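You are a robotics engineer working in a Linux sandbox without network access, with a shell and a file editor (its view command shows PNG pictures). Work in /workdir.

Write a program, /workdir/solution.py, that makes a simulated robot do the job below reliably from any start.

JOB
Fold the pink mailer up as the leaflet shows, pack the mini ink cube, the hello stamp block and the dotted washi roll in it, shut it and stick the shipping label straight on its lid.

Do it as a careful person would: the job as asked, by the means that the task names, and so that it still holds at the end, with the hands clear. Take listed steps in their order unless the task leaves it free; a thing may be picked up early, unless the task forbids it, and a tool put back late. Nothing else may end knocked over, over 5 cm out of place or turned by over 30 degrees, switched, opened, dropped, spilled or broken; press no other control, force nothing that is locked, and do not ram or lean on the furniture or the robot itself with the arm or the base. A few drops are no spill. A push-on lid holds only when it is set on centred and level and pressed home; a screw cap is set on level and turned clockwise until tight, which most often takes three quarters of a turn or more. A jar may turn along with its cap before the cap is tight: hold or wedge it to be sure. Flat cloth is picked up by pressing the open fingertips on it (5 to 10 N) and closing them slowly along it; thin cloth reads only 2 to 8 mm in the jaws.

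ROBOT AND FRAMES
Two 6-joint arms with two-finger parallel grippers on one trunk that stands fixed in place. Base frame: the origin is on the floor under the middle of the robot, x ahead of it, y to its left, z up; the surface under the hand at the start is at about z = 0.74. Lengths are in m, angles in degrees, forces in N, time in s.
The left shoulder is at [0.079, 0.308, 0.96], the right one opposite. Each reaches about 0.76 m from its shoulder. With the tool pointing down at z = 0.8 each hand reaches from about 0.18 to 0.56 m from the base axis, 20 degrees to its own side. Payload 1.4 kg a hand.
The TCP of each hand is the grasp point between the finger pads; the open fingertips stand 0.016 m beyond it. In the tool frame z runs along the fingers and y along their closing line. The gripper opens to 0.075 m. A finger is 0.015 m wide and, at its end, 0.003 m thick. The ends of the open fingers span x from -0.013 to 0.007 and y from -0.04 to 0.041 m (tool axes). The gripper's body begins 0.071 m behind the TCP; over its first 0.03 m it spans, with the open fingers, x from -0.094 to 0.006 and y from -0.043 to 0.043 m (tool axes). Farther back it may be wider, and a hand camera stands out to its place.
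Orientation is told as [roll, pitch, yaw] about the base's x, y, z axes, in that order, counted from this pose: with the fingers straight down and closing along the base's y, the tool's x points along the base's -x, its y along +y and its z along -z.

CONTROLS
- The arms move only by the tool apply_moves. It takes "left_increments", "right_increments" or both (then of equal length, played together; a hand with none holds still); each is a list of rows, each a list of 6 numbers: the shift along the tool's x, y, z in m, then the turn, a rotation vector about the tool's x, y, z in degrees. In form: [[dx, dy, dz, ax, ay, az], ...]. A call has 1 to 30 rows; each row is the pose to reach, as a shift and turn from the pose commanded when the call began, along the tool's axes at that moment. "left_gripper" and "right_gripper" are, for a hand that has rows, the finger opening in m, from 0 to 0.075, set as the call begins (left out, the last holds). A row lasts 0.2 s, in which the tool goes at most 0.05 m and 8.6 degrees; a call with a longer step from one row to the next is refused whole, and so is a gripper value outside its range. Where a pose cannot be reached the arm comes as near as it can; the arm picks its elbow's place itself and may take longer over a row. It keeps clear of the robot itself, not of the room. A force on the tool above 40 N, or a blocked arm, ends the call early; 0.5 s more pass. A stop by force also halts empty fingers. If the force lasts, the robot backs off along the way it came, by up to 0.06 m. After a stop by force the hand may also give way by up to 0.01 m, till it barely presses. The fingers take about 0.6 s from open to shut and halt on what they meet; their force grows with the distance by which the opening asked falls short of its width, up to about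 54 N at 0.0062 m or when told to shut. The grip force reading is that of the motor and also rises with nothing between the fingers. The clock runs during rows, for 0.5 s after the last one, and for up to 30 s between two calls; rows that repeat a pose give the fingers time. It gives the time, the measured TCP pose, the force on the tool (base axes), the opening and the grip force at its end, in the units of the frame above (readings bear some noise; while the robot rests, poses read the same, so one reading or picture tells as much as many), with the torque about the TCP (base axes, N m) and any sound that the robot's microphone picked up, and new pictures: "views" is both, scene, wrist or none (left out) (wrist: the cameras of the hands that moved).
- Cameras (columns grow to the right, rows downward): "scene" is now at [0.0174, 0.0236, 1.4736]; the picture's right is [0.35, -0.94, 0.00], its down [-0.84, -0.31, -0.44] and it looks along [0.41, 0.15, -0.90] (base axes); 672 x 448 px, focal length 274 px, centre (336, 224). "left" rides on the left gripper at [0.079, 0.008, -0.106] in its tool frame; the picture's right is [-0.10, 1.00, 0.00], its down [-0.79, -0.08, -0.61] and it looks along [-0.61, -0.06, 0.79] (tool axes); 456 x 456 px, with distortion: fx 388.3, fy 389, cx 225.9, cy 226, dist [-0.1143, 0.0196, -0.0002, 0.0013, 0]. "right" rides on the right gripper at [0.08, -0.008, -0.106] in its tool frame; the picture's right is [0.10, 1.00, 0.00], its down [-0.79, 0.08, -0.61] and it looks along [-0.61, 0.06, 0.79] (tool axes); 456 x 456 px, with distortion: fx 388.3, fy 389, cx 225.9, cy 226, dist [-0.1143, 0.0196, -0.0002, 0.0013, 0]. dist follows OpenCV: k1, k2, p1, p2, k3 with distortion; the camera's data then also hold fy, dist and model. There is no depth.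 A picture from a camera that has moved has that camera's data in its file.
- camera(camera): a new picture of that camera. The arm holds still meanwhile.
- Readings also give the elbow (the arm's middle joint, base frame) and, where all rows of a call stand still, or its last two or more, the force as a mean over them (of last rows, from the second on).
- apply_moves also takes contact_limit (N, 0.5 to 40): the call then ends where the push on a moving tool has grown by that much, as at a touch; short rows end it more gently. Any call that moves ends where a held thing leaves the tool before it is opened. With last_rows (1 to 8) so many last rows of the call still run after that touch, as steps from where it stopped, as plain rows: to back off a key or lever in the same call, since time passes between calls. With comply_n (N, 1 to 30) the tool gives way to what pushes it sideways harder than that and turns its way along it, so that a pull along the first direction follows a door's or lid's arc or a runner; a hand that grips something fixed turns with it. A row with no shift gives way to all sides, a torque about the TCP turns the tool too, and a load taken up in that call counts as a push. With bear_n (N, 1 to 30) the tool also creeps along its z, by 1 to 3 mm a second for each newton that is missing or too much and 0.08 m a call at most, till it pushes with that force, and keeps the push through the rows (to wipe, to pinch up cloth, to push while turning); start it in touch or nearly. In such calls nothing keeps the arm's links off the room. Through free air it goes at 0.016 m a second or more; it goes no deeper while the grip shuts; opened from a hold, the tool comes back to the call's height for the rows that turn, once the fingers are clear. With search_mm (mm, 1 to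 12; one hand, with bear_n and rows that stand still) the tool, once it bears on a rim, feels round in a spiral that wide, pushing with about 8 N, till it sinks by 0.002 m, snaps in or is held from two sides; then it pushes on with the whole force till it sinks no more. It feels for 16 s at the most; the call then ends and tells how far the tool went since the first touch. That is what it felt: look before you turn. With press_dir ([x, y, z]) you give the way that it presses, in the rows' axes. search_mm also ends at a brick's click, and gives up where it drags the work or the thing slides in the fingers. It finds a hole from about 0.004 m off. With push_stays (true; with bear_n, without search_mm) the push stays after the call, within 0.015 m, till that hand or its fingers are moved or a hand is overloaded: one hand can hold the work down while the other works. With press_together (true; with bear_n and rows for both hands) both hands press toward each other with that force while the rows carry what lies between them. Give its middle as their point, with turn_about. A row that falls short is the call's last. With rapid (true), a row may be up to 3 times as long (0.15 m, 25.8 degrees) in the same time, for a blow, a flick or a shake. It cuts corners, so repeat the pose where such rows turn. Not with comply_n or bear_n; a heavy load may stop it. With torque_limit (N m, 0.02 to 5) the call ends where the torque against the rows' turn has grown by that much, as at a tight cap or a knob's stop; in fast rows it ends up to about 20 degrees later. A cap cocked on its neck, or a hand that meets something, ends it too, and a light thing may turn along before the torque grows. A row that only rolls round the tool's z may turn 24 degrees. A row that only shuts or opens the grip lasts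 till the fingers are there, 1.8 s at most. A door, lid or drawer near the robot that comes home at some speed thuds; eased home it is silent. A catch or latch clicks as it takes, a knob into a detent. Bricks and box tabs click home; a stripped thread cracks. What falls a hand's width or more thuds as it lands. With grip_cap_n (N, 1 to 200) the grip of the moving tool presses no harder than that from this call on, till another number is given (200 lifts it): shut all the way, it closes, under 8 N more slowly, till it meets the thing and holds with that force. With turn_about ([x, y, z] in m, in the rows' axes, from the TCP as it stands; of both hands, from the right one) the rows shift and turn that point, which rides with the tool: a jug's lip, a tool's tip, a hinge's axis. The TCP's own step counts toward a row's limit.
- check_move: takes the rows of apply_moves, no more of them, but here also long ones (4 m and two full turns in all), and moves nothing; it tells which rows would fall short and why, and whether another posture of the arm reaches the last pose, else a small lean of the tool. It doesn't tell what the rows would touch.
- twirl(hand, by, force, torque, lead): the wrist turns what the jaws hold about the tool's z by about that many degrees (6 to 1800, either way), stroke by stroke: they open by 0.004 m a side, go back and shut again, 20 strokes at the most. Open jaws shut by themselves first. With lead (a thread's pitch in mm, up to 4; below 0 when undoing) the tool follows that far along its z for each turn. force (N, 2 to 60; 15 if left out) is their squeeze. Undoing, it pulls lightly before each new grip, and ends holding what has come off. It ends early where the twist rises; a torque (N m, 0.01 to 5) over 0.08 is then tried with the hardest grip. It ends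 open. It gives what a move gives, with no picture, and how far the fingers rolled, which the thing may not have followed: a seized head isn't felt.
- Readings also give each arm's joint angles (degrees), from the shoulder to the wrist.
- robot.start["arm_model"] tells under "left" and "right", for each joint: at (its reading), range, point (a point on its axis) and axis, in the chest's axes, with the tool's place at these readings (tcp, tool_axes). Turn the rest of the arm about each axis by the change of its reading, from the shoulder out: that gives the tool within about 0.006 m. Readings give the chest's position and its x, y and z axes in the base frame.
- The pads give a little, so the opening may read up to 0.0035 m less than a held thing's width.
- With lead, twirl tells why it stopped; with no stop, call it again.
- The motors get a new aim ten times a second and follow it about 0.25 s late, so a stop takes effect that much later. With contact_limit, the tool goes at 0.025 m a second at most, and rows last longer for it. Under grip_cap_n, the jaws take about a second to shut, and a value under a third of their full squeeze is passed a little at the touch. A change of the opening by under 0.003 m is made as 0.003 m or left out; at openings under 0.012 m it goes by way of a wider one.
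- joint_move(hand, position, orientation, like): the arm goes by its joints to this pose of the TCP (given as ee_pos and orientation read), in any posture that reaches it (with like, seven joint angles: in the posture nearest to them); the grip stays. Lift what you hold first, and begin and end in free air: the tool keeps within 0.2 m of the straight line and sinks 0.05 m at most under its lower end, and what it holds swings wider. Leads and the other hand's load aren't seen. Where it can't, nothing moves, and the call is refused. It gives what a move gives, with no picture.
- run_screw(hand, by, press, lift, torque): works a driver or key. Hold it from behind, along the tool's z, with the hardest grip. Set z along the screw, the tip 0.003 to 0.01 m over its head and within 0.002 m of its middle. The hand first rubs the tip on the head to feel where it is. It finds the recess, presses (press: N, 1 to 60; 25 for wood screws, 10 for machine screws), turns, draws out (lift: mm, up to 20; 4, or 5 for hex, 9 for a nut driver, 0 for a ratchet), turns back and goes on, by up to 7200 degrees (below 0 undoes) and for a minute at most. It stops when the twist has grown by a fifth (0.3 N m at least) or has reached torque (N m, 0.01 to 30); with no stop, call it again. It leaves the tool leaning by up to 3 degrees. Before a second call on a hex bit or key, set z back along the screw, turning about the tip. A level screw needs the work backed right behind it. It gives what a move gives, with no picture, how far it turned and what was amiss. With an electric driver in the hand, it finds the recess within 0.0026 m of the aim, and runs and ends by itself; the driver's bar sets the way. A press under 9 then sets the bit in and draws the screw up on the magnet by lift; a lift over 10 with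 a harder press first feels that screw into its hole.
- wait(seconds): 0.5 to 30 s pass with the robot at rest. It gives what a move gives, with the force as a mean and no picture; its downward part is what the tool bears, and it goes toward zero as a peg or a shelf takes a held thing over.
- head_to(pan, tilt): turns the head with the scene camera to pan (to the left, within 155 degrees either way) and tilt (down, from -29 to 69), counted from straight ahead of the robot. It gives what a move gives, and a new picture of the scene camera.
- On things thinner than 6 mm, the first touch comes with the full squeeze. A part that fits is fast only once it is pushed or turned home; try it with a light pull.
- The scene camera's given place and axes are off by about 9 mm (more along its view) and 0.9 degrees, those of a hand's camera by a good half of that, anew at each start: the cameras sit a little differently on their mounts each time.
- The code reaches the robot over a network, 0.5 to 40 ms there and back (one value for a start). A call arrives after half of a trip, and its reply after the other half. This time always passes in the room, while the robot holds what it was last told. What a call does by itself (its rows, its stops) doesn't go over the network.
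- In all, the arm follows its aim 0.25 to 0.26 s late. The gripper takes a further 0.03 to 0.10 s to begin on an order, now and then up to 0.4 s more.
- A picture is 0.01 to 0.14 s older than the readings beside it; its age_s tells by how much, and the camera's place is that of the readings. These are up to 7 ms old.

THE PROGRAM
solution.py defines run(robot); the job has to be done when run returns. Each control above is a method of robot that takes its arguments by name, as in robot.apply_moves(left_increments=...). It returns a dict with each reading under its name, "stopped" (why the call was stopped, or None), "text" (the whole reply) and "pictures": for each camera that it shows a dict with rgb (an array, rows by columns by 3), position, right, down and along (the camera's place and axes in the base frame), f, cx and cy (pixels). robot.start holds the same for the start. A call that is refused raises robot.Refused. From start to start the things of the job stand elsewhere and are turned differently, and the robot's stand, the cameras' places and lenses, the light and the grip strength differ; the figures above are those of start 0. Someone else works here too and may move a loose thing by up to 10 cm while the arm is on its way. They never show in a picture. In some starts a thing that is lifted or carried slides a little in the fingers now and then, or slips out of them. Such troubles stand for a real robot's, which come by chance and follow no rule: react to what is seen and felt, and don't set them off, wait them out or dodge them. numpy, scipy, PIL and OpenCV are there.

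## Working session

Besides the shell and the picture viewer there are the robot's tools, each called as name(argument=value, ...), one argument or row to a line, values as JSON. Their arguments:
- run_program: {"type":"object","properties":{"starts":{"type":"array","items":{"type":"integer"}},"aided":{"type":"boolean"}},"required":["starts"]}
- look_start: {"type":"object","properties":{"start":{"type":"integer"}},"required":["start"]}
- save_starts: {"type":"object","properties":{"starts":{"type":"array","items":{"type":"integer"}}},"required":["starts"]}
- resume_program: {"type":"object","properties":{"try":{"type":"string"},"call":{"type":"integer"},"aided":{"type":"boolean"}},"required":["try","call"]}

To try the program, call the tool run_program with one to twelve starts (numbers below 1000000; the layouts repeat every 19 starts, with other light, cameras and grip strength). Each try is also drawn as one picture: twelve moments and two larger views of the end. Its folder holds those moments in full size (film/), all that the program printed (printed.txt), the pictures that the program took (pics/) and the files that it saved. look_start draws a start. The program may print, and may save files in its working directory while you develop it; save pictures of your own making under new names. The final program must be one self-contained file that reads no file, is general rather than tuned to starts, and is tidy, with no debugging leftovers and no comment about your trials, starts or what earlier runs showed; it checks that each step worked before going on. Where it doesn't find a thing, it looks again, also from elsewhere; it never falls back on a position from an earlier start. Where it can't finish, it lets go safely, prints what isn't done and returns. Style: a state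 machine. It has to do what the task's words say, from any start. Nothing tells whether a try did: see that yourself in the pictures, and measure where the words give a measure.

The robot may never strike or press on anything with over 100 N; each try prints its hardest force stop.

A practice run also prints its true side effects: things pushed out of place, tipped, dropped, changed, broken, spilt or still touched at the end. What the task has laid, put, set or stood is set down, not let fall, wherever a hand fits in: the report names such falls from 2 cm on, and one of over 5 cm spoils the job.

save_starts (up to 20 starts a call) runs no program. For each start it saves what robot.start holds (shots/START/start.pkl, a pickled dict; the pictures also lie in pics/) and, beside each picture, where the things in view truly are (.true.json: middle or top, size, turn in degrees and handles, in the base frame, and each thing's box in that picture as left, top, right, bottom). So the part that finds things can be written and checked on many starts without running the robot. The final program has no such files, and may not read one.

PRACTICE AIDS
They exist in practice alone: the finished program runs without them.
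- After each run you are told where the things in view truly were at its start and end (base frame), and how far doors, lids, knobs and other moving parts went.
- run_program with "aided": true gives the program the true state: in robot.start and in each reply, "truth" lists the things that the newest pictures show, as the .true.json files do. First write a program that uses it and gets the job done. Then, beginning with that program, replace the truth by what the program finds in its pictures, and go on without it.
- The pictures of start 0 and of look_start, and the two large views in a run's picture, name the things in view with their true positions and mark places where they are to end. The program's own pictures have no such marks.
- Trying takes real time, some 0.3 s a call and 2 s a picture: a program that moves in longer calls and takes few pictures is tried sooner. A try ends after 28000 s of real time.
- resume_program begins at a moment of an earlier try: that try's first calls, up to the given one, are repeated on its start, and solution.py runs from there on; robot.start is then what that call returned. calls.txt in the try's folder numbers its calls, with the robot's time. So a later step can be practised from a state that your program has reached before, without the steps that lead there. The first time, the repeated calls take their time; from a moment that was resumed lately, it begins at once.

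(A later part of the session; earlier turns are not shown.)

View /workdir/tmp/m.png

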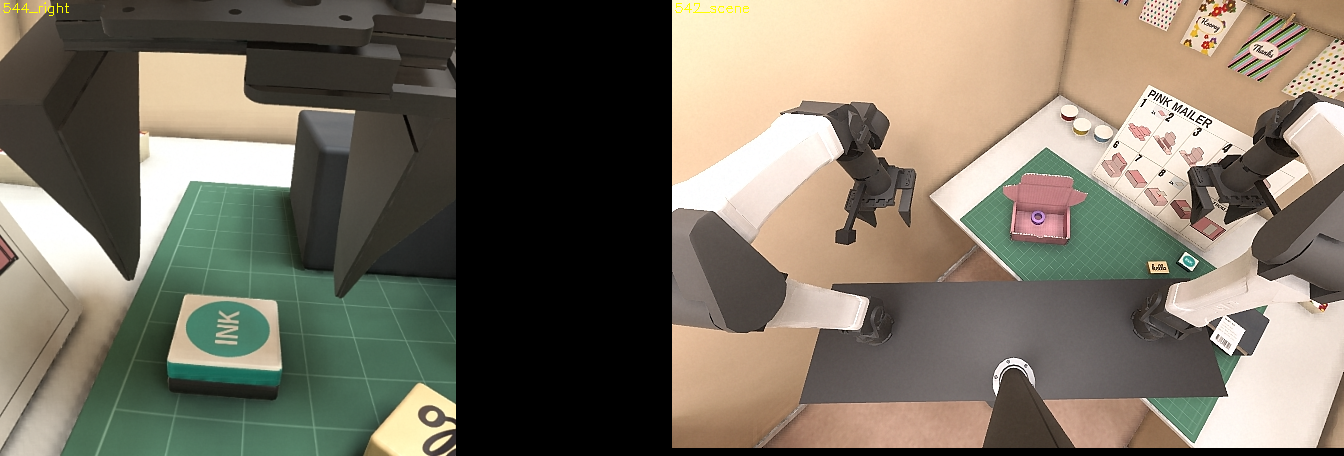

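```bash
cd /workdir && sed -n 92,127p src/30_vision.py; cat tmp/ft.py | head -20; dev/py - <<'E'
import sys; sys.path.insert(0,'dev')
from lib import *
import builtins; P=builtins.print
from PIL import Image
import json
im=np.array(Image.open('runs/102_start162/pics/544_right.png').convert('RGB')); j=json.load(open('runs/102_start162/pics/544_right.json')); j['rgb']=im
v=View('right',j,None,None,None)
hsv=cv2.cvtColor(v.colours(0.7),cv2.COLOR_RGB2HSV)
for n,(x,y) in dict(disc=(200,325),disc2=(255,330),band=(220,375),mat=(330,380),mat2=(230,230),top=(180,355),table=(40,430),tan=(390,440),finger=(200,15)).items(): P(n,im[y,x],hsv[y-2:y+3,x-2:x+3].mean((0,1)).round(2))
E
```

```text
class View:
    """One picture, its lens, and the robot's state when it was taken."""

    def __init__(self, name, picture, joints, swings, gaps):
        self.name, self.rgb = name, np.asarray(picture["rgb"])
        self.joints, self.swings, self.gaps = joints, swings, gaps
        self.focal = vec(picture["f"], picture.get("fy", picture["f"]))
        self.centre = vec(picture["cx"], picture["cy"])
        self.dist = np.asarray(picture.get("dist", np.zeros(5)), float)
        self.given = frame(to_world(picture["position"]), np.array([picture[k] for k in ("right", "down", "along")]).T)
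        self.pose = self.given

    def project(self, points):
        """Pixels of world points; those behind or far beside the camera land well outside the picture."""
        local = (np.asarray(points, float) - self.pose[:3, 3]) @ self.pose[:3, :3]
        flat = local[..., :2] / np.maximum(local[..., 2:], 1.0)
        k1, k2, p1, p2, _ = self.dist
        r2 = np.minimum((flat ** 2).sum(axis=-1, keepdims=True), 2.0)
        skew = 2 * np.clip(flat @ vec(p2, p1), -0.01, 0.01)[..., None]
        return self.centre + self.focal * (flat * (1 + k1 * r2 + k2 * r2 ** 2 + skew) + r2 * vec(p2, p1))

    def rays(self, pixels):
        flat = ((np.asarray(pixels, float) - self.centre) / self.focal).reshape(-1, 1, 2)
        flat = cv2.undistortPoints(flat, np.eye(3), self.dist)[:, 0]
        return np.c_[flat, np.ones(len(flat))] @ self.pose[:3, :3].T

    def on_level(self, pixels, height):
        rays, eye = self.rays(pixels), self.pose[:3, 3]
        return eye + rays * ((height - eye[2]) / np.minimum(rays[:, 2:], -1e-3))

    def inside(self, pixels, margin=0):
        return ((pixels >= margin) & (pixels < vec(*self.rgb.shape[1::-1]) - 1 - margin)).all(axis=-1)

    def colours(self, blur):
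        return cv2.GaussianBlur(self.rgb.astype(np.float32), (0, 0), blur)

import sys,json,glob; sys.path.insert(0,'dev')
from lib import *
def load(f):
    j=json.load(open(f[:-4]+'.json')); j=j.get('camera',j) if isinstance(j.get('camera'),dict) else j
    j['rgb']=cv2.imread(f)[...,::-1]; return View(f.split('_')[-1][:-4],j,None,None,None)
if __name__=='__main__':
  views=[load(f) for f in sorted(glob.glob('runs/097_start169/pics/*right.png'))[1:11]]
  view = views[0]
  bright = np.sort([v.colours(0.6).max(axis=2) for v in views], axis=0)[-2]
  to_camera = view.pose @ inverse(CAMERA_MOUNT[view.name])
  across, along = np.meshgrid(np.arange(20, 60, 0.1), np.arange(-22, 18, 0.1)); ims=[]
  for s in (1, -1):
        grid = view.project(place(to_camera, np.stack([np.full_like(across, 6), s * across, along], axis=-1)))
        patch = sample(bright, grid)
        level = (np.percentile(patch[:60], 8) + np.percentile(patch[100:], 60)) / 2
        _, labels = cv2.connectedComponents((patch < level).astype(np.uint8))
        finger = labels == np.bincount(labels[0][labels[0] > 0]).argmax()
        end = np.flatnonzero(finger.sum(axis=1) > 4).max(); print(level,end,finger[end-30].sum()); ims+=[patch,finger*255]
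  cv2.imwrite('tmp/m.png',np.hstack(ims).astype(np.uint8))
disc [204 179 148] [ 33.2   0.3 203.1]
disc2 [212 186 152] [ 33.7   0.3 211.1]
band [234 208 172] [ 35.    0.3 234.5]
mat [58 50 41] [32.7  0.3 58.6]
mat2 [ 93 137 110] [143.3   0.3 137.5]
top [51 48 41] [43.1  0.2 51.2]
table [53 47 42] [27.5  0.2 53.2]
tan [58 54 48] [35.2  0.2 58.2]
finger [ 81 119  97] [144.5   0.3 119.1]
```

```bash
cd /workdir && dev/py - <<'E'
import sys; sys.path[:0]=['dev','tmp']
from ft import *
import builtins; P=builtins.print
v=load('runs/102_start162/pics/544_right.png')
hsv=cv2.cvtColor(v.colours(0.7),cv2.COLOR_RGB2HSV)[::-1,::-1]
np.set_printoptions(precision=2)
for n,(x,y) in dict(disc=(200,325),disc2=(255,330),band=(220,375),mat=(330,380),mat2=(230,230),top=(180,355),table=(40,430),tan=(390,440),finger=(200,15)).items(): P(n,hsv[y-2:y+3,x-2:x+3].mean((0,1)))
# mat hue by start & camera
import re,os
for d in sorted(glob.glob('runs/0[89]*')+glob.glob('runs/10*')):
    o=[]
    for c in ('scene','left','right'):
        fs=sorted(glob.glob(d+f'/pics/*_{c}.png'))[2:30:5]; H=[];K=[]
        for f in fs:
            h,s,val=cv2.split(cv2.cvtColor(cv2.GaussianBlur(cv2.imread(f)[...,::-1].astype(np.float32),(0,0),.7),cv2.COLOR_RGB2HSV))
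            m=(np.abs(h-146)<35)&(s>.18)&(val>35)
            if m.sum()>3000: H.append(np.median(h[m]))
        if H: o.append('%.0f-%.0f'%(min(H),max(H)))
    P(d[5:].replace('_start','.'),*o,end=' | ')
E
```

```text
Traceback (most recent call last):
  File "<stdin>", line 2, in <module>
  File "/workdir/dev/ft.py", line 3, in <module>
    r,c,t=sys.argv[1:4]; d=rundir(r); D=pickle.load(open(f'{d}/f{int(c):04d}{t}.pkl','rb')); v=unplain(D['view']); hid,mat=D['a'][:2]
    ^^^^^
ValueError: not enough values to unpack (expected 3, got 0)
```

```bash
cd /workdir && cat dev/ft.py; cp tmp/ft.py tmp/ld.py; dev/py - <<'E'
import sys; sys.path[:0]=['dev','tmp']
from ld import *
import builtins; P=builtins.print
v=load('runs/102_start162/pics/544_right.png')
hsv=cv2.cvtColor(v.colours(0.7),cv2.COLOR_RGB2HSV)[::-1,::-1]
np.set_printoptions(precision=2)
for n,(x,y) in dict(disc=(200,325),disc2=(255,330),band=(220,375),mat=(330,380),mat2=(230,230),top=(180,355),table=(40,430),tan=(390,440),finger=(200,15)).items(): P(n,hsv[y-2:y+3,x-2:x+3].mean((0,1)))
import re,os
seen=set()
for d in sorted(glob.glob('runs/0[89]*')+glob.glob('runs/10*')):
    o=[]
    if d[9:] in seen: continue
    seen.add(d[9:])
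    for c in ('scene','left','right'):
        fs=sorted(glob.glob(d+f'/pics/*_{c}.png'))[2:30:5]; H=[];K=[]
        for f in fs:
            h,s,val=cv2.split(cv2.cvtColor(cv2.GaussianBlur(cv2.imread(f)[...,::-1].astype(np.float32),(0,0),.7),cv2.COLOR_RGB2HSV))
            m=(np.abs(h-146)<35)&(s>.18)&(val>35)
            if m.sum()>3000: H.append(np.median(h[m]))
        if H: o.append('%.0f'%(np.median(H)))
    P(d[14:],*o,end=' | ')
E
ls runs/*/f0*teal*.pkl | wc -l
```

```text
# ft.py RUN CALL tint : why a thing is (not) found
from mv import *
r,c,t=sys.argv[1:4]; d=rundir(r); D=pickle.load(open(f'{d}/f{int(c):04d}{t}.pkl','rb')); v=unplain(D['view']); hid,mat=D['a'][:2]
class Fk: tracker=None
R=Room(Fk); th=[x for x in (R.label,*R.items) if x.tint==t][0]; sp=th.spot(v,hid,mat,0); print('spot',sp,th.find(v,*D['a']),th.pose is not None and plan_of(th.pose))
im=v.rgb[...,::-1].copy(); a=im.copy(); a[hid>0]//=2; a[v.tinted(t)>0]=(0,0,255)
if th.pose is not None:
    for p in v.project(place(th.pose,th.outline(0,th.height))): cv2.circle(im,tuple(p.round().astype(int).tolist()),1,(0,255,255),-1)
cv2.imwrite('/workdir/tmp/m.png',np.hstack([im,a]))
disc [156.02   0.45 129.56]
disc2 [154.7    0.42 123.14]
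band [166.94   0.73 101.89]
mat [138.43   0.31  95.18]
mat2 [143.42   0.32 135.18]
top [ 33.84   0.23 217.53]
table [ 37.49   0.12 199.06]
tan [ 50.65   0.27 254.79]
finger [31.8   0.17 64.37]
103 | 116 | 117 | 119 | 120 | 123 | 126 | 133 | 135 | 136 | 138 | 142 | 145 | 137 | 140 | 144 | 146 | 147 | 148 | 159 147 157 150 | 163 153 148 157 | 166 155 147 156 | 167 142 153 149 | 168 145 151 152 | 169 144 142 148 | 170 153 148 156 | 10 | 152 144 156 147 | 160 149 153 153 | 162 140 137 146 | 164 151 144 149 | 187 162 159 165 | 360
```

```bash
cd /workdir && grep -n "f%04d\|f{.*:04d}" dev/*.py | head -5; grep -n "def _find" -B1 -A12 dev/*.py | head -40; for t in teal tan purple white; do ls runs/*/f0*$t*.pkl | wc -l; done; du -sh runs; df -h . | tail -1
```

```text
dev/ft.py:3:r,c,t=sys.argv[1:4]; d=rundir(r); D=pickle.load(open(f'{d}/f{int(c):04d}{t}.pkl','rb')); v=unplain(D['view']); hid,mat=D['a'][:2]
dev/harness.py:114:        n=G['spy'].n; t=truth_now()[0].get(THINGS[self.tint]); pickle.dump(dict(view=plain(view),a=a,thing=self.tint,self=pre),open(f'f{n:04d}{self.tint}.pkl','wb'))
dev/lib.py:2648:        n=G['spy'].n; t=truth_now()[0].get(THINGS[self.tint]); pickle.dump(dict(view=plain(view),a=a,thing=self.tint,self=pre),open(f'f{n:04d}{self.tint}.pkl','wb'))
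360
248
270
153
6.6G	runs
/dev/vda        252G  8.0G   74G  10% /
```

```bash
cd /workdir && sed -n 108,120p dev/harness.py; cat > dev/cases.py <<'E'
"""all saved find cases with truth: cases(tint) -> (tag, view, args, prior state, truth xyz, yaw, was found)"""
from mv import *
import glob,re,os
def cases(tint):
    for f in sorted(glob.glob(f'/workdir/runs/*/f[0-9]*{tint}.pkl')):
        d=os.path.dirname(f); n=int(os.path.basename(f)[1:5])
        L=[l for l in open(d+'/log.txt') if l.startswith(f'[{n}] find {tint}')]
        if not L: continue
        m=re.search(r'\(array\(\[(.*?)\]\), ([-\d.]+)',L[-1])
        if not m: continue
        D=pickle.load(open(f,'rb'))
        yield f"{d[-12:].split('/')[-1].replace('_start','.')}:{n}",unplain(D['view']),D['a'],D['self'],np.array([float(x) for x in m.group(1).split(',')]),float(m.group(2)),'NOT' not in L[-1]
E
dev/py - <<'E'
import sys; sys.path[:0]=['dev']
from cases import *
import builtins; P=builtins.print
R=[]
for tag,v,a,pre,t,yaw,ok in cases('teal'):
    class Fk: tracker=None
    th=Room(Fk).items[1]; th.pose=lying(*t[:2],yaw,t[2]-9)
    if ok: th.find(v,*a)
    pts=place(th.pose,[(13.5*cos(k),13.5*sin(k),18) for k in range(0,360,15)])
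    if v.read(1.0-a[0],pts).mean()<.8: continue
    c=v.colours(.7); col=np.median([v.read(np.ascontiguousarray(c[...,i]),pts) for i in range(3)],axis=1); mat=np.median(c[v.tinted('green')>0],axis=0)
    R.append((v.name=='scene',ok,*col,*mat,int(tag.split('.')[1].split(':')[0])))
R=np.array(R); np.save('tmp/teal.npy',R)
hsv=lambda c:cv2.cvtColor(np.float32(c)[None],cv2.COLOR_RGB2HSV)[0]
np.set_printoptions(precision=2)
for s in (1,0):
    r=R[R[:,0]==s]; d,m=hsv(r[:,2:5]),hsv(r[:,5:8]); ref=np.median(R[:,5:8],0); w=hsv(r[:,2:5]*ref/r[:,5:8]); q=(0,2,10,50,90,100)
    P('scene' if s else 'wrist',len(r),ref); P(' hue',np.percentile(d[:,0],q),'sat',np.percentile(d[:,1],q)); P(' mat',np.percentile(m[:,0],q),np.percentile(m[:,1],q)); P(' bal',np.percentile(w[:,0],q),np.percentile(w[:,1],q),np.percentile(w[:,2],q))
E
```

```text
            for h in hands: a_=self.arms[h]; pickle.dump((G['spy'].n,where(),h,plain(a_),read_joints(self.reply,h),self.reply[h+'_wrist_force']),open('moves.pkl','ab'))
Body.send=spy_send
_find=Thing.find
def spy_find(self,view,*a,**k):
    pre=dict(self.__dict__); ok=_find(self,view,*a,**k)
    if 'spy' in G:
        n=G['spy'].n; t=truth_now()[0].get(THINGS[self.tint]); pickle.dump(dict(view=plain(view),a=a,thing=self.tint,self=pre),open(f'f{n:04d}{self.tint}.pkl','wb'))
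        log(f'[{n}] find {self.tint} {view.name[0]}',plan_of(self.pose) if ok else 'NOT FOUND',t and (to_world(t['centre']),t['yaw'],t['tilt']))
    return ok
Thing.find=spy_find
def ang(n): return truth_now()[1].get(n,np.nan)
def tb(m): return '' if not m else 'T%.0f,%.0f,%.0f'%(m['centre'][0]*1e3,m['centre'][1]*1e3,wrap(m['yaw']+90))+(' z%.0f t%s'%(m['centre'][2]*1e3-750,m['tilt']) if m['tilt'] or m['centre'][2]>.7505 else '')
def main(robot):Traceback (most recent call last):
  File "<stdin>", line 5, in <module>
  File "/workdir/dev/cases.py", line 12, in cases
    yield f"{d[-12:].split('/')[-1].replace('_start','.')}:{n}",unplain(D['view']),D['a'],D['self'],np.array([float(x) for x in m.group(1).split(',')]),float(m.group(2)),'NOT' not in L[-1]
                                                                                          ~^^^^^^^^
KeyError: 'self'
```

```bash
cd /workdir && sed -i "s/D\['self'\]/D.get('self',{})/" dev/cases.py && cat > tmp/tealstat.py <<'E'
import sys; sys.path[:0]=['dev']
from cases import *
import builtins; P=builtins.print
R=[]
for tag,v,a,pre,t,yaw,ok in cases('teal'):
    class Fk: tracker=None
    th=Room(Fk).items[1]; th.pose=lying(*t[:2],yaw,t[2]-9)
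    if len(a)<2: continue
    if ok: th.find(v,*a)
    pts=place(th.pose,[(13.5*cos(k),13.5*sin(k),18) for k in range(0,360,15)])
    if v.read(1.0-a[0],pts).mean()<.8: continue
    c=v.colours(.7); col=np.median([v.read(np.ascontiguousarray(c[...,i]),pts) for i in range(3)],axis=1); mat=np.median(c[v.tinted('green')>0],axis=0)
    R.append((v.name=='scene',ok,*col,*mat,int(tag.split('.')[1].split(':')[0])))
R=np.array(R); R=R[np.isfinite(R).all(1)]; np.save('tmp/teal.npy',R)
hsv=lambda c:cv2.cvtColor(np.float32(c)[None],cv2.COLOR_RGB2HSV)[0]
np.set_printoptions(precision=2)
for s in (1,0):
    r=R[R[:,0]==s]; d,m=hsv(r[:,2:5]),hsv(r[:,5:8]); ref=np.median(R[:,5:8],0); w=hsv(r[:,2:5]*ref/r[:,5:8]); q=(0,2,10,50,90,100)
    P('scene' if s else 'wrist',len(r),ref); P(' hue',np.percentile(d[:,0],q),'sat',np.percentile(d[:,1],q)); P(' mat',np.percentile(m[:,0],q),np.percentile(m[:,1],q)); P(' bal',np.percentile(w[:,0],q),np.percentile(w[:,1],q),np.percentile(w[:,2],q))
E
dev/py tmp/tealstat.py
```

```text
scene 213 [ 75.19 112.34  93.17]
 hue [162.69 164.58 170.93 177.53 182.05 188.36] sat [0.14 0.32 0.36 0.42 0.51 0.59]
 mat [132.03 132.79 142.08 152.6  158.34 162.74] [0.28 0.29 0.3  0.34 0.37 0.38]
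 bal [169.56 169.99 172.69 175.34 178.11 179.52] [0.12 0.3  0.34 0.42 0.5  0.56] [135.91 139.45 150.48 169.04 181.92 220.72]
wrist 69 [ 75.19 112.34  93.17]
 hue [155.67 156.12 168.13 175.64 179.62 185.24] sat [0.2  0.41 0.48 0.65 0.75 0.78]
 mat [137.13 138.19 143.81 150.14 156.76 159.49] [0.3  0.31 0.32 0.34 0.36 0.39]
 bal [159.3  159.74 169.37 175.41 177.5  184.1 ] [0.17 0.42 0.48 0.64 0.75 0.78] [111.84 126.82 133.67 154.79 171.19 222.21]
```

```bash
cd /workdir && cat > dev/fev.py <<'E'
"""fev.py [gain] : finder over all saved cases"""
from cases import *
import builtins; P=builtins.print
class Fk: tracker=None
g=float(sys.argv[1]) if sys.argv[1:] else 1
for tint in sys.argv[2:] or ('teal','tan','purple','white'):
    n=0; miss=[]; bad=[]; seen=set()
    for tag,v,a,pre,t,yaw,ok in cases(tint):
        key=(tag.split('.')[1].split(':')[0],v.name,tuple(t//8),tuple(v.pose[:3,3]//20),a[2:])
        if len(a)<2 or key in seen or t[2]>(20 if tint!='white' else 90) or tint=='white' and t[2]<70: continue
        seen.add(key); R=Room(Fk); th=[x for x in (R.label,*R.items) if x.tint==tint][0]; th.pose=pre.get('pose')
        if g!=1: v.rgb=np.clip(v.rgb*vec(g,1,1/g),0,255).astype(np.uint8)
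        vis=v.read(1.0-a[0],place(lying(*t[:2],yaw),th.outline(0,th.height))).mean()>.9
        ok=th.find(v,*a); n+=vis
        if ok and (norm(th.pose[:2,3]-t[:2])>26 or th.symmetry>60 and abs(wrap((plan_of(th.pose)[2]-yaw)*360/th.symmetry))*th.symmetry/360>8 and tint!='white'): bad.append(tag+v.name[0])
        if vis and not ok: miss.append(tag+v.name[0])
    P(tint,n,'miss',len(miss),*miss[:9],'BAD',len(bad),*bad[:6],flush=True)
E
cp dev/lib.py tmp/lib_old.py; time (dev/py dev/fev.py 1 > tmp/o1 & dev/py dev/fev.py 1.06 > tmp/o2; wait); cat tmp/o1 tmp/o2
```

```text
teal 159 miss 5 097.167:532l 100.160:504s 102.162:509r 102.162:518r 102.162:527r BAD 0
tan 149 miss 0 BAD 1 097.170:558s
purple 171 miss 0 BAD 0
white 85 miss 0 BAD 0
teal 159 miss 20 078.97:5s 088.133:451l 088.135:6s 088.136:6s 088.136:53s 088.136:502s 088.136:535l 088.136:564s 092.137:465l BAD 0
tan 149 miss 5 078.97:5s 088.135:6s 088.136:6s 088.136:53s 088.136:566l BAD 2 088.136:502s 097.170:558s
purple 171 miss 17 078.97:5s 079.97:37l 079.97:56l 088.133:420l 088.135:6s 088.135:57l 088.135:76l 088.136:6s 088.136:53s BAD 0
white 85 miss 16 078.103:5s 078.97:5s 079.103:659r 084.117:79s 084.123:6s 084.123:36s 088.135:6s 088.136:6s 088.136:53s BAD 0
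real	4m14.531s
user	7m53.295s
sys	0m8.612s
```

```bash
cd /workdir && grep -n "tinted(" src/*.py | cut -c1-170; dev/py - <<'E'
from ed import *
redef("    def tinted(",'''    def tinted(self, name):
        """1 where the picture shows the named colour, else 0. The mat tells the picture's colour cast."""
        colours = self.colours(0.7)
        mat = has_tint(colours, "green")
        if name in ("green", "pink"):
            return np.float32(has_tint(colours, name))
        shown = np.median(colours[mat], axis=0) if mat.sum() > 1000 else MAT_COLOUR
        true = colours * MAT_COLOUR / shown
        if name in TINTS:
            return np.float32(has_tint(true, name))
        richness = np.minimum(*(cv2.cvtColor(image, cv2.COLOR_RGB2HSV)[..., 1] for image in (colours, true)))
        value = colours.max(axis=2) / shown.max()
        return np.float32((richness < 0.12) & (value > 1.3) if name == "white" else (value < 1) & ~mat)

''')
sub('''"teal": (179, 13, 0.42), "tan": (42, 17, 0.16),
    "purple": (274, 26, 0.18),
}
''','''"teal": (177, 13, 0.38), "tan": (42, 17, 0.16),
    "purple": (274, 26, 0.18),
}
MAT_COLOUR = np.float32([75, 112, 93])


def has_tint(colours, name):
    hue, richness, value = cv2.split(cv2.cvtColor(colours, cv2.COLOR_RGB2HSV))
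    middle, spread, least = TINTS[name]
    return (np.abs(wrap(hue - middle)) < spread) & (richness > least) & (value > 35)
''')
sub('''        """Fits the outline of the thing's top to a picture. Tells whether it is there."""
        spot = self.spot(view, hidden, mat, level)
        if spot is None:
            return False
        red,''','''        """Looks for the thing in a picture. Tells whether it is there."""
        spot = self.spot(view, hidden, mat, level)
        return spot is not None and self.fit(view, hidden, spot, plan_of(mat)[2])

    def fit(self, view, hidden, spot, yaw):
        """Fits the outline of the thing's top to a picture, near a spot. Tells whether it is there."""
        red,''')
sub("vec(*spot[:2], plan_of(mat)[2]), self.radius * 0.6","vec(*spot[:2], yaw), self.radius * 0.6")
sub("self.pose = lying(*plan, level)","self.pose = lying(*plan, spot[2] - self.height)")
E
dev/py dev/build.py lib; (dev/py dev/fev.py 1 > tmp/o1 & dev/py dev/fev.py 1.06 > tmp/o2; wait); cat tmp/o1 tmp/o2
```

```text
src/30_vision.py:128:    def tinted(self, name):
src/30_vision.py:134:        mat = self.tinted("green") > 0
src/35_things.py:66:        tinted = view.read(view.tinted(self.tint) * (1 - hidden), points)
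src/40_tracker.py:107:        tinted = view.tinted(tint)
src/40_tracker.py:213:        images = [(view.colours(0.7)[..., 0], redness(view.colours(1.0)), view.tinted("pink")) for view in views]
src/55_hand.py:121:        hidden = view.read(cv2.blur(1 - view.tinted("green") - view.tinted("pink"), (45, 45)), spots)
teal 159 miss 2 097.167:532l 100.160:504s BAD 0
tan 149 miss 0 BAD 1 097.170:558s
purple 171 miss 0 BAD 0
white 85 miss 0 BAD 0
teal 159 miss 8 078.97:5s 088.135:6s 088.136:6s 088.136:53s 088.136:502s 088.136:535l 097.167:532l 100.160:504s BAD 0
tan 149 miss 6 078.97:5s 088.136:6s 088.136:53s 088.136:502s 088.136:566l 100.162:12s BAD 1 097.170:558s
purple 171 miss 6 078.97:5s 088.136:6s 088.136:53s 088.136:502s 088.136:504l 097.170:469l BAD 0
white 85 miss 4 078.97:5s 088.135:6s 088.136:6s 088.136:53s BAD 0
```

```bash
cd /workdir && dev/py - <<'E'
from ed import *
sub('"green": (146, 26, 0.18)','"green": (141, 31, 0.18)')
sub('''    def grasp(self, side, lean):''','''    def find(self, view, hidden, mat, level=0.0):
        """Glare may wash an item's colour out, so its outline is also looked for where it was last."""
        return super().find(view, hidden, mat, level) or self.pose is not None and self.fit(
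            view, hidden, vec(*self.pose[:2, 3], level + self.height), plan_of(self.pose)[2])

    def grasp(self, side, lean):''')
E
dev/py dev/build.py lib; (dev/py dev/fev.py 1 > tmp/o1 & dev/py dev/fev.py 0.95 > tmp/o2; wait); cat tmp/o1 tmp/o2; G="find" dev/lg 97.167 530 534;  G="find" dev/lg 100.160 504 506; G="find tan" dev/lg 97.170 558 560
```

```text
teal 159 miss 0 BAD 0
tan 149 miss 0 BAD 1 097.170:558s
purple 171 miss 0 BAD 0
white 85 miss 0 BAD 0
teal 159 miss 0 BAD 0
tan 149 miss 0 BAD 1 097.170:558s
purple 171 miss 0 BAD 0
white 85 miss 0 BAD 0
[532] find teal l NOT FOUND (array([398., 210.,   9.]), -45.0, 0)
[504] find purple s [393.3   3.2 -17.3] (array([392.,   1.,  11.]), -170.0, 0)
[504] find purple s [391.9   3.4 -10. ] (array([392.,   1.,  11.]), -170.0, 0)
[504] find teal s NOT FOUND (array([348.,  18.,  20.]), -179.0, 24)
[504] find tan s [333.3 297.2  43.8] (array([334., 298.,   9.]), -136.0, 0)
[506] find tan l [330.9 298.   44.2] (array([334., 298.,   9.]), -136.0, 0)
[558] find tan s [379.1   7.4 -90.7] (array([376.,  -5.,  12.]), -1.0, 0)
[558] find tan s [377.7   7.5 -91.1] (array([376.,  -5.,  12.]), -1.0, 0)
```

```bash
cd /workdir && W=190 V="xxx" dev/lg 100.160 455 503 | grep -vE "travel|find|settle" | cut -c1-150; tail -1 runs/100_start160/log.txt | cut -c1-400; for s in 187 152 164; do tail -1 runs/100_start$s/log.txt | grep -oE "(teal|tan|purple|white)[^a-z]*" | tr '\n' ' '; echo; done
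```

```text
[456] look ls box [359.3  -8.3   2.5] T358,-10,2 agr 0.88 24/256 front=90(90) back=90(89) lid=-1(1) flap=3~2(1) lo=90(90) lt=81(80) li=98(99) lfe=90 l
[457] carry l[18 6 75] e[-1.7 -0.2 -1.9] F[0 0 0] g39.6/9 W4/2 purple:385,-3,80,-170
[458] carry l[22 8 31] e[-2.3 2.1 -1.8] F[0 -0 0] g39.6/9 W3/1 ro:90 :T359,-10,2 purple:388,0,36,-170
[459] carry l[23 7 28] e[-2.6 1.5 -1.8] F[0 -0 0] g39.6/9 W6/2 :T360,-10,2 purple:390,-1,33,-170
[460] carry l[23 7 12] e[-3.2 1 -1.8] F[1 -0 -0] g39.6/8 W2/2 :T361,-10,2 purple:390,-1,17,-170
[464] put_down l[24 9 7] e[-1.7 3.1 -2.7] F[-0 -0 -1] g39.6/9 W2/1 purple:390,0,12,-170 t1
[465] put_down l[25 10 8] e[-0.9 3.7 -2.1] F[-0 -0 0] g39.6/8 W1/1 purple:390,1,12,-170 t1
[466] put_down l[25 10 8] e[-1.1 3.6 -2.2] F[-0 -0 0] g47.6/0 W2/1 purple:390,1,11,-170
[467] put_down l[27 8 31] e[1.3 1.5 -0.8] F[-1 -0 1] g47.6/0 W3/1 
[468] put_down l[17 6 84] e[-0.6 -0 -0.7] F[0 0 0] g47.6/0 W3/1 ro:89
== 468 pack right f0 t=661.5
[473] look s box [363.6  -8.1   1.3] T362,-10,1 agr 0.95 320 front=90(90) back=90 lid=-1 flap=3~2 lo=90(90) lt=81(80) li=98(99) lfe=90 lbe=90 lw=1~2(0
[476] pick l[47 326 25] e[-2.3 0.6 -2.3] F[-0 -0 1] g59.7/0 W3/2 lo:89
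[477] pick l[48 326 5] e[-2.2 0.4 -0.7] F[0 -0 -0] g59.7/0 W2/1 
[481] pick l[46 327 3] e[-4.2 1.7 -2.1] F[0 -1 1] g41.7/15 W2/2 teal:407,319,9,-170
[482] carry l[48 327 13] e[-1.9 1.3 -1 ] F[0 -0 0] g41.7/15 W3/2 teal:409,319,18,-170
[483] carry l[49 328 32] e[-1.1 2.3 -1.2] F[-0 -1 1] g41.7/15 W5/2 teal:409,319,38,-170
[484] carry l[-6 175 31] e[-1.4 -0.3 -2.1] F[-0 0 2] g41.7/15 W3/1 ro:89 teal:357,165,37,-179
[485] carry l[-25 126 75] e[-2.1 0.8 -0.9] F[0 0 -0] g41.7/15 W3/2 teal:339,116,80,-179 t1
[487] look ls box [363.6  -8.5   1.5] T362,-10,1 agr 0.93 46/245 front=90(90) back=90(89) lid=-1(1) flap=3~2(1) lo=90(90) lt=81(80) li=98(99) lfe=90(8
[488] carry l[-23 28 75] e[-0.2 0.4 -1 ] F[0 0 0] g41.7/15 W3/2 lo:90 teal:343,18,80,-179 t1
[489] carry l[-21 30 31] e[-2.2 1.5 -1.1] F[0 -0 0] g41.7/15 W3/2 teal:345,19,36,-179
[490] carry l[-19 29 26] e[-1.8 0.6 -2.3] F[-0 0 1] g41.7/15 W4/2 teal:347,18,32,-179
[491] carry l[-13 23 22] e[4.5 -5.4 9.8] F[1 -0 -4] g41.7/15 W6/2 teal:353,12,28,-179 t3 purple:391,1,11,-170
[495] put_down l[-18 28 11] e[-0.8 0.4 2.2] F[1 -0 -3] g41.7/15 W10/2 teal:348,18,20,-179 t24
[496] put_down l[-18 29 11] e[-0.8 0.6 2.3] F[1 -0 -2] g41.7/15 W8/1 teal:349,18,20,-179 t24
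[497] put_down l[-18 28 11] e[-0.7 0.3 3 ] F[1 -1 -2] g48.7/0 W1/2 teal:348,18,20,-179 t24
[498] put_down l[-16 28 29] e[0.6 0.1 -1.4] F[-1 0 1] g48.7/0 W1/1 
[499] put_down l[-25 27 84] e[-0 -0.7 0.7] F[0 0 -0] g48.7/0 W4/2 
== 499 pack right f0 t=703.8
[719] end W2/2 lo:90 lt:80 li:99 lw:95 ro:90 rt:81 ri:98 rw:94 white:363,-31,54,-88 t3
white:354,16,54,-92  
white:350,103,54,-92  
white:355,96,54,-91  
```

```bash
cd /workdir && dev/py - <<'E'
from ed import *
sub('''        carry(room, shifted(self.body.goal(hand), 20 * EZ), *way_into_box(box, hand, item)[:2])
        room.look([hand])
        carry(room, *way_into_box(self.tracker.box, hand, item)[2:], speed=50)
''','''        off_grasp = frame(place(inverse(room.load[2]), room.load[3][:3, 3]) * (1, 0, 1))
        carry(room, shifted(self.body.goal(hand), 20 * EZ), *way_into_box(box, hand, item)[:2])
        room.look([hand])
        carry(room, *(pose @ off_grasp for pose in way_into_box(self.tracker.box, hand, item)[2:]), speed=50)
''')
sub('''        pick(room, hand, item, grasp)
        off_grasp = frame(place(inverse(room.load[2]), room.load[3][:3, 3]) * (1, 0, 1))
''','''        off_grasp = pick(room, hand, item, grasp)
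''')
sub('''    """Takes hold of an item, after looking once more where it is."""''','''    """Takes hold of an item, after looking once more where it is. Returns by how much the hand is off the grasp."""''')
sub('''    room.load = hand, item, pose
    carry(room, shifted(pose, 8 * EZ))
''','''    room.load, miss = (hand, item, pose), place(inverse(pose), body.pose(hand)[:3, 3])
    carry(room, shifted(pose, 8 * EZ))
    return frame(miss * (1, 0, 1))
''')
E
dev/py dev/build.py dev from=102.162:502
```

```text
(no output)
```

resume_program(
  try="102_start162",
  call=502,
  aided=true,
)

```text
start 162: the program ran to its end; ended at 829 s after 75 calls; force stops 0; side effects: none; picture: runs/103_start162/film.png
truly, at the start (base frame, m): pink mailer middle [0.254, -0.219, 0.75], turned -132.0 degrees; mini ink cube middle [0.367, 0.056, 0.758], turned -145.0 degrees; pink mailer inside top [0.257, -0.221, 0.752], turned -132.0 degrees; hello stamp block middle [0.507, -0.019, 0.758], turned 69.0 degrees; dotted washi roll middle [0.536, -0.205, 0.757], turned -79.0 degrees; shipping label middle [0.038, -0.501, 0.824], turned -135.0 degrees; pink mailer right back ear middle [0.243, -0.346, 0.75], turned to 0.0 degrees (shut 90.0, open 0.0); pink mailer left front ear middle [0.265, -0.091, 0.75], turned to -0.0 degrees (shut 90.0, open 0.0); green project mat middle [0.251, -0.269, 0.744], turned -135.0 degrees; pink mailer back wall middle [0.313, -0.271, 0.75], turned to -0.0 degrees (shut 90.0, open 0.0); pink mailer right outer wall middle [0.181, -0.301, 0.75], turned to 0.0 degrees (shut 90.0, open 0.0); pink mailer right lid wing middle [0.309, -0.39, 0.75], turned to 0.0 degrees (shut 90.0, open 0.0); pink mailer left wall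 top middle [0.347, -0.114, 0.75], turned to -0.0 degrees (shut 90.0, open 0.0); pink mailer left inner wall middle [0.366, -0.093, 0.75], turned to -0.0 degrees (shut 90.0, open 0.0); pink mailer lid middle [0.37, -0.321, 0.75], turned to -0.0 degrees (shut 90.0, open 0.0); pink mailer left outer wall middle [0.327, -0.136, 0.75], turned to 0.0 degrees (shut 90.0, open 0.0)
truly, at the end (base frame, m): pink mailer middle [0.357, -0.09, 0.75], turned -97.0 degrees; mini ink cube middle [0.341, -0.059, 0.761], turned -6.0 degrees; pink mailer inside top [0.361, -0.091, 0.752], turned -97.0 degrees; hello stamp block middle [0.218, -0.418, 0.758], turned -90.0 degrees; dotted washi roll middle [0.384, -0.088, 0.76], turned -115.0 degrees; shipping label middle [0.038, -0.501, 0.824], turned -135.0 degrees; mailer leaflet middle [0.482, -0.501, 0.873], turned -135.0 degrees; label feeder middle [0.07, -0.534, 0.786], turned -135.0 degrees; green project mat middle [0.251, -0.269, 0.744], turned -135.0 degrees; pink mailer right lid wing middle [0.397, -0.187, 0.854], turned to 1.3 degrees (shut 90.0, open 0.0); pink mailer left lid wing middle [0.419, -0.006, 0.854], turned to 0.0 degrees (shut 90.0, open 0.0); pink mailer right wall top middle [0.347, -0.17, 0.804], turned to 80.2 degrees (shut 90.0, open 0.0); pink mailer left wall top middle [0.366, -0.011, 0.804], turned to 79.8 degrees (shut 90.0, open 0.0); pink mailer right outer wall middle [0.347, -0.173, 0.777], turned to 89.5 degrees (shut 90.0, open 0.0); pink mailer right inner wall middle [0.348, -0.166, 0.779], turned to 98.9 degrees (shut 90.0, open 0.0); pink mailer left inner wall middle [0.366, -0.015, 0.779], turned to 99.3 degrees (shut 90.0, open 0.0)
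truly, parts that move: pink mailer right back ear turns from 90 (shut) to 0 (open) degrees: 0 at the start, -25 to 154.5 on the way, 89.4 at the end; pink mailer left front ear turns from 90 (shut) to 0 (open) degrees: -0 at the start, -0 to 155.8 on the way, 89.4 at the end; pink mailer back wall turns from 90 (shut) to 0 (open) degrees: -0 at the start, -0 to 147 on the way, 89.4 at the end; pink mailer right outer wall turns from 90 (shut) to 0 (open) degrees: 0 at the start, 0 to 90.5 on the way, 89.5 at the end; pink mailer right lid wing turns from 90 (shut) to 0 (open) degrees: 0 at the start, 0 to 1.4 on the way, 1.3 at the end; pink mailer left wall top turns from 90 (shut) to 0 (open) degrees: -0 at the start, -0.2 to 98.7 on the way, 79.8 at the end; pink mailer left inner wall turns from 90 (shut) to 0 (open) degrees: -0 at the start, -0 to 109.9 on the way, 99.3 at the end; pink mailer lid turns from 90 (shut) to 0 (open) degrees: -0 at the start, -1.2 to 11.3 on the way, 1.1 at the end
pack: a move was cut short (out of reach)
pack: a move was cut short (out of reach)
pack: a move was cut short (out of reach)
pack: a move was cut short (out of reach)
Not done: packing it, shutting it, sticking the label on
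```

```bash
cd /workdir && E=1 S=1 dev/lg 103
```

```text
162: 502 pack l;532 pack l;!a move was cut short (out of reach);540 pack left f1;!a move was cut short (out of reach);550 pack left f2;!a move was cut short (out of reach);560 pack left f3;!a move was cut short (out of reach);568 give_up l;!! Not done: packing it, shutting it, sticking the label on;576 END None;

[577] end W2/4 flap:1 lo:90 lt:80 li:99 lw:0 ro:88 rt:80 ri:99 rw:1 :T357,-90,-7 teal:341,-59,12,-6 tan:218,-418,9,-90 purple:384,-88,11,-115 white:38,-501,75,-135
```

```bash
cd /workdir && W=420 V=find dev/lg 103 532 541; sed -n 108,234p src/10_geometry.py
```

```text
[532] put_down r[-26 28 86] e[-0.2 0 -0.7] F[0 -0 0] g48.6/0 W2/2 ro:88
== 532 pack left f0 t=763.4
[533] travel l[-127 347 200] e[1.1 -0.4 0.5] F[-0 -0 -0] g74.6/0 W3/2 
[535] travel r[-25 28 218] e[0.6 0.4 -1.6] F[-0 -0 1] g74.6/0 W2/2 
[536] travel r[-47 -367 200] e[-1.2 1.5 -0.1] F[0 -0 0] g74.6/0 W3/2 front:90 ro:90
[537] look s box [358.2 -89.7  -6.4] T357,-90,-7 agr 0.98 356 front=90(90) back=90 lid=-1 lo=89(90) lt=81(80) li=98 lfe=90 lbe=90 lw=1(0) ro=90(90) rt=81(80) ri=98(99) rfe=90(89) rbe=90 rw=3~2(1)
  call 538 apply_moves {'right hand out of reach, approached as far as the arm can': "row 13 (row 13: the arm would meet the robot's body; short by 0.007 m and 4.0 degrees)"}
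[538] travel r[-94 -347 57] e[7.6 -3.9 17.2] F[2 -1 -23] g74.6/0 W3/3 
  call 540 apply_moves {'right hand out of reach, approached as far as the arm can': "row 1 (row 1: the arm would meet the robot's body; short by 0.012 m and 2.0 degrees)"}
[540] pick r[-95 -348 56] e[0 0 0] F[0 0 0] g62.6/0 W2/1 front:89 ro:88
!! pack: a move was cut short (out of reach)
== 540 pack left f1 t=779.0
[541] back_off l[-125 348 201] e[1 0.9 0.2] F[-0 -0 -0] g74.6/0 W3/4 


def lying(x, y, yaw, z=0.0):
    return frame((x, y, z), turn(yaw * EZ))


def plan_of(pose):
    """x, y and yaw of a level pose."""
    return vec(pose[0, 3], pose[1, 3], atan2(pose[1, 0], pose[0, 0]))


def lattice(*axes):
    return np.stack(np.meshgrid(*axes, indexing="ij"), axis=-1).reshape(-1, len(axes)).astype(float)


def between(value, *rows):
    """Interpolates in a table whose first column is the argument."""
    table = np.array(rows, float)
    return [np.interp(value, table[:, 0], column) for column in table.T[1:]]


def stance(point, camera_side, *leans, at=(0, 0, 0)):
    """A hand pose with the tool's point `at` on a point: fingers down and camera to a compass side,
    then the wrist leant by each (angle, compass side) in turn."""
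    rotation = turn((camera_side + 180) * EZ) @ DOWN
    for lean, towards in leans:
        rotation = turn(lean * vec(-sin(towards), cos(towards), 0)) @ rotation
    return frame(point, rotation) @ frame(-vec(*at))


def to_world(position):
    return 1000 * np.asarray(position, float) - MAT_HEIGHT * EZ


# ---------------------------------------------------------------------------------------------
# Kinematics. A hand's pose has the tool's axes and its origin midway between the fingers' ends.

SHOULDER = {hand: vec(60, 300 * SIDE[hand], 960 - MAT_HEIGHT) for hand in HANDS}
JOINT_RANGE = np.array([[-148, 173], [-88, 118], [2, 175], [-88, 88], [2, 178], [-118, 118]], float)
LINKS = vec(20, 264, np.hypot(245, 60), 74, 0)
FOREARM_BEND = atan2(60, 245)
WRIST_TO_TIP = vec(44, 0, 166.3 + TIP_BEYOND_TCP)
LINK_MASS = (1.47, 0.98, 0.47, 0.4, 0.8)
JOINT_FLEX = vec(0.04, 0.04, 0.05, 0.4, 0.4, 0.4)  # degrees per N m
JOINT_PLAY = vec(0.16, 0, 0, 0.08, 0.09, 0)


class Chain:
    """An arm at given joint angles: the joints' points and axes and the hand's pose."""

    def __init__(self, hand, q, links=LINKS, mount=np.eye(4)):
        sense = -SIDE[hand]
        out = vec(cos(q[0]), sense * sin(q[0]), 0)
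        across = vec(-out[1], out[0], 0)
        pitch = q[1] + q[2] + q[3]
        slopes = vec(90, q[1], q[1] + q[2] - FOREARM_BEND, pitch, pitch + 90)
        ways = np.outer(sin(slopes), out) + np.outer(cos(slopes), EZ)
        steps = ways[:4] * links[:4, None]
        steps[0] += links[4] * across
        points = SHOULDER[hand] + np.cumsum([np.zeros(3), *steps, np.zeros(3)], axis=0)
        z = ways[3] * sin(q[4]) + sense * across * cos(q[4])
        x = ways[4] * cos(q[5]) + sense * cross(z, ways[4]) * sin(q[5])
        rotation = np.array([x, cross(z, x), z]).T
        self.points = place(mount, points)
        self.axes = np.array([sense * EZ, across, across, across, sense * ways[4], sense * z]) @ mount[:3, :3].T
        self.ways = np.array([*ways[:4], across]) @ mount[:3, :3].T
        self.pose = mount @ frame(points[5] + rotation @ WRIST_TO_TIP, rotation)

    def levers(self, point):
        """Motion of a point of the hand in mm per radian of each joint."""
        return np.cross(self.axes, point - self.points)

    def gravity(self):
        """Torque of the arm's weight on each joint in N m."""
        p, z = self.points, self.pose[:3, 2]
        centres = np.array([(p[1] + p[2]) / 2, (p[2] + p[3]) / 2, 0.2 * p[3] + 0.8 * p[4], p[4] + 5 * z, p[4] + 80 * z])
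        torque = np.zeros(6)
        for joint in range(1, 6):
            moment = np.dot(LINK_MASS[joint - 1:], centres[joint - 1:] - p[joint])
            torque[joint] = cross(moment, -0.00981 * EZ) @ self.axes[joint]
        return torque


def solve_arm(hand, pose):
    """Joint angles of the nominal arm for a pose, and how far they stay inside its limits."""
    sense = -SIDE[hand]
    x, z = pose[:3, 0], pose[:3, 2]
    wrist = pose[:3, 3] - pose[:3, :3] @ WRIST_TO_TIP - SHOULDER[hand]
    swing = atan2(wrist[1], wrist[0])
    out = vec(cos(swing), sin(swing), 0)
    sideways = np.degrees(np.arcsin(np.clip(z[1] * out[0] - z[0] * out[1], -1, 1)))
    pitch = atan2(z @ out, z[2]) % 360
    reach, rise = wrist @ out - LINKS[0] - LINKS[3] * sin(pitch), wrist[2] - LINKS[3] * cos(pitch)
    upper, fore, span = LINKS[1], LINKS[2], np.hypot(reach, rise)
    bend = np.degrees(np.arccos(np.clip((span ** 2 - upper ** 2 - fore ** 2) / (2 * upper * fore), -1, 1)))
    lift = atan2(reach, rise) - atan2(fore * sin(bend), upper + fore * cos(bend))
    unrolled = out * cos(pitch) - EZ * sin(pitch)
    roll = atan2(cross(unrolled, x) @ z, unrolled @ x)
    elbow = bend + FOREARM_BEND
    q = vec(sense * swing, lift, elbow, pitch - lift - elbow, 90 - sense * sideways, sense * roll)
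    return q, min((q - JOINT_RANGE[:, 0]).min(), (JOINT_RANGE[:, 1] - q).min(), upper + fore - span)


def read_pose(reply, hand):
    rotation = Rotation.from_euler("xyz", reply[hand + "_orientation"], degrees=True).as_matrix() @ DOWN
    return frame(to_world(reply[hand + "_ee_pos"]) + TIP_BEYOND_TCP * rotation[:, 2], rotation)


def read_joints(reply, hand):
    """Joint angles, refined by the position reading, which has finer steps than they have."""
    q = (np.delete(reply[hand + "_joint angles"], 2) * 3 + solve_arm(hand, read_pose(reply, hand))[0]) / 4
    chain = Chain(hand, q)
    tcp = place(chain.pose, -TIP_BEYOND_TCP * EZ)
    levers = np.radians(chain.levers(tcp))
    miss = to_world(reply[hand + "_ee_pos"]) - tcp
    return q + levers @ np.linalg.solve(levers.T @ levers + np.eye(3), miss)


def true_chain(hand, q, errors, swing=0.0):
    """The real arm at read joint angles; swing is the way (-1 to 1) the first joint last went."""
    load = Chain(hand, q).gravity()
    play = np.tanh(20 * load)
    play[0] = -swing
    mount = frame(errors[0:3]) @ about(SHOULDER[hand], errors[3:6])
    return Chain(hand, q + errors[6:12] + JOINT_FLEX * load + JOINT_PLAY * play, LINKS + errors[12:17], mount)
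```

```bash
cd /workdir && sed -n 1,85p src/30_vision.py; dev/py dev/build.py lib; dev/py - <<'E'
import sys; sys.path.insert(0,'dev')
from at import *
import builtins; P=builtins.print
np.set_printoptions(precision=0,suppress=True)
job=job_at('103.162',532); room=job.room; item=room.items[2]; hand='right'; pts=room.obstacles(hand,item)
P(list(grasps(room,hand,item,item.pose,[28],pts)))
base=skin([lattice(*BASE_PLATE)],16)
for side in (0,180):
  for up in (0,22,36,53):
    g=shifted(item.pose@item.grasp(side,28),up*EZ); q,r=room.body.joints_for(hand,g); ch=Chain(hand,q); P(side,up,q,round(r),round(clearance(hand,ch,75,base)),'cam',(ch.pose@CAMERA_MOUNT[hand])[:3,3],'wrist',ch.points[4],ch.points[3])
E
```

```text
# ---------------------------------------------------------------------------------------------
# The robot's own shape, as convex lumps

CAMERA_MOUNT = {
    "left": frame((78.92, 7.38, -121.79), turn((-28.412, -31.349, 91.751))),
    "right": frame((80.97, -7.25, -122.88), turn((-30.532, -27.698, 81.105))),
}
FINGER_LUMPS = (  # x, z and thickness
    ((6, 0, 1.8), (-6, 0, 1.8), (7, -25, 6), (-30, -25, 7)),
    ((7, -25, 6), (-30, -25, 7), (8, -62, 21), (-55, -50, 18), (8, -80, 21), (-55, -80, 24)),
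    ((-55, -50, 18), (-55, -80, 24), (-92, -66, 29), (-92, -80, 29)),
)
BASE_PLATE = ((-75, 152), (-425, 425), (55, 146))


def drum(a, b, radius):
    u = unit(cross(b - a, vec(0.37, 0.59, 0.71)))
    angles = np.arange(0, 360, 36)
    ring = radius * (np.outer(cos(angles), u) + np.outer(sin(angles), cross(unit(b - a), u)))
    return np.vstack([a + ring, b + ring])


def hand_lumps(hand, pose, gap):
    eye = CAMERA_MOUNT[hand][:3, 3] + (2, 0, -8)
    lumps = [[(x, s * (gap / 2 + y), z) for x, z, thick in lump for y in (0, thick)]
             for lump in FINGER_LUMPS for s in (1, -1)]
    lumps += [lattice((-94, 8), (-gap / 2 - 29, gap / 2 + 29), (-74, -88)), lattice((-94, 8), (-44, 44), (-76, -102)),
              drum(vec(-44, 0, -100), vec(-44, 0, -215), 31), lattice((-92, -70), (-16, 16), (-100, -122)),
              eye + lattice((-15, 15), (-12, 12), (-15, 15)), drum(eye, vec(-20, 0, -130), 5)]
    return [place(pose, lump) for lump in lumps]


def arm_drums(hand, chain):
    """Ends and radius of the arm's motors and tubes."""
    p, across = chain.points, chain.axes[2]
    outward = SIDE[hand] * chain.axes[4]
    knuckle = p[2] + 60 * turn(-(90 - FOREARM_BEND) * across) @ chain.ways[2]
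    return [(p[4] + 30 * outward, p[4] + 102 * outward, 33), (p[3] + 10 * outward, p[4] + 10 * outward, 42),
            (p[3] - 45 * across, p[3] + 45 * across, 36), (knuckle, p[3], 40),
            (knuckle - 52 * across, knuckle + 52 * across, 42), (p[2] - 52 * across, p[2] + 52 * across, 42),
            (p[1], p[2], 42)]


def arm_lumps(hand, chain, gap):
    return hand_lumps(hand, chain.pose, gap) + [drum(*part) for part in arm_drums(hand, chain)]


def skin(lumps, step):
    """Points spread over the faces of convex lumps."""
    clouds = []
    for lump in lumps:
        count = int(norm(np.ptp(lump, axis=0)) / step) + 1
        shares = lattice(range(count + 1), range(count + 1)) / count
        shares = np.c_[shares, 1 - shares.sum(axis=1)]
        clouds.append((shares[shares[:, 2] > -1e-9] @ lump[ConvexHull(lump).simplices]).reshape(-1, 3))
    points = np.vstack(clouds)
    return points[np.unique((points / (0.7 * step)).round(), axis=0, return_index=True)[1]]


@functools.cache
def hand_shape(hand, gap):
    """The planes that bound the hand's lumps, where each lump's planes begin, and the lumps' corners."""
    lumps = hand_lumps(hand, np.eye(4), gap)
    planes = [np.unique(ConvexHull(lump).equations.round(5), axis=0) for lump in lumps]
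    return np.vstack(planes), np.cumsum([0] + [len(part) for part in planes[:-1]]), np.vstack(lumps)


def clearance(hand, chain, gap, points):
    """About how far the hand and the forearm are from the nearest of the points, up to 30 mm."""
    planes, firsts, _ = hand_shape(hand, round(gap))
    points = points[norm(points - chain.points[4]) < 260]
    local = place(inverse(chain.pose), points)
    local = local[(np.abs(local - (0, 0, -105)) < (130, 100, 140)).all(axis=1)]
    gaps = np.maximum.reduceat(local @ planes[:, :3].T + planes[:, 3], firsts, axis=1)
    least = gaps.min(initial=30)
    for a, b, radius in arm_drums(hand, chain)[:4]:
        along = (points - a) @ unit(b - a)
        beside = norm(points - a - np.outer(along, unit(b - a))) - radius
        least = np.maximum(np.maximum(-along, along - norm(b - a)), beside).min(initial=least)
    return least


# ---------------------------------------------------------------------------------------------
# Pictures

[(0, 28)]
0 0 [-25.   1. 161.   5. 116.  59.] 14 -4 cam [ 203. -292.   77.] wrist [ 217. -372.  189.] [ 202. -365.  261.]
0 22 [-25.  -6. 159.  14. 116.  59.] 16 -3 cam [ 203. -292.   99.] wrist [ 217. -372.  211.] [ 202. -365.  283.]
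0 36 [-25. -10. 157.  20. 116.  59.] 18 -3 cam [ 203. -292.  113.] wrist [ 217. -372.  225.] [ 202. -365.  297.]
0 53 [-25. -14. 155.  26. 116.  59.] 20 -3 cam [ 203. -292.  130.] wrist [ 217. -372.  242.] [ 202. -365.  315.]
180 0 [ -46.   18.  140.   43.   71. -142.] -24 -6 cam [ 229. -543.   78.] wrist [ 216. -460.  188.] [ 234. -479.  257.]
180 22 [ -46.   14.  138.   49.   71. -142.] -24 -5 cam [ 229. -543.  100.] wrist [ 216. -460.  211.] [ 234. -479.  280.]
180 36 [ -46.   11.  137.   53.   71. -142.] -24 -3 cam [ 229. -543.  114.] wrist [ 216. -460.  225.] [ 234. -479.  294.]
180 53 [ -46.    8.  136.   57.   71. -142.] -24 -2 cam [ 229. -543.  131.] wrist [ 216. -460.  242.] [ 234. -479.  311.]
```

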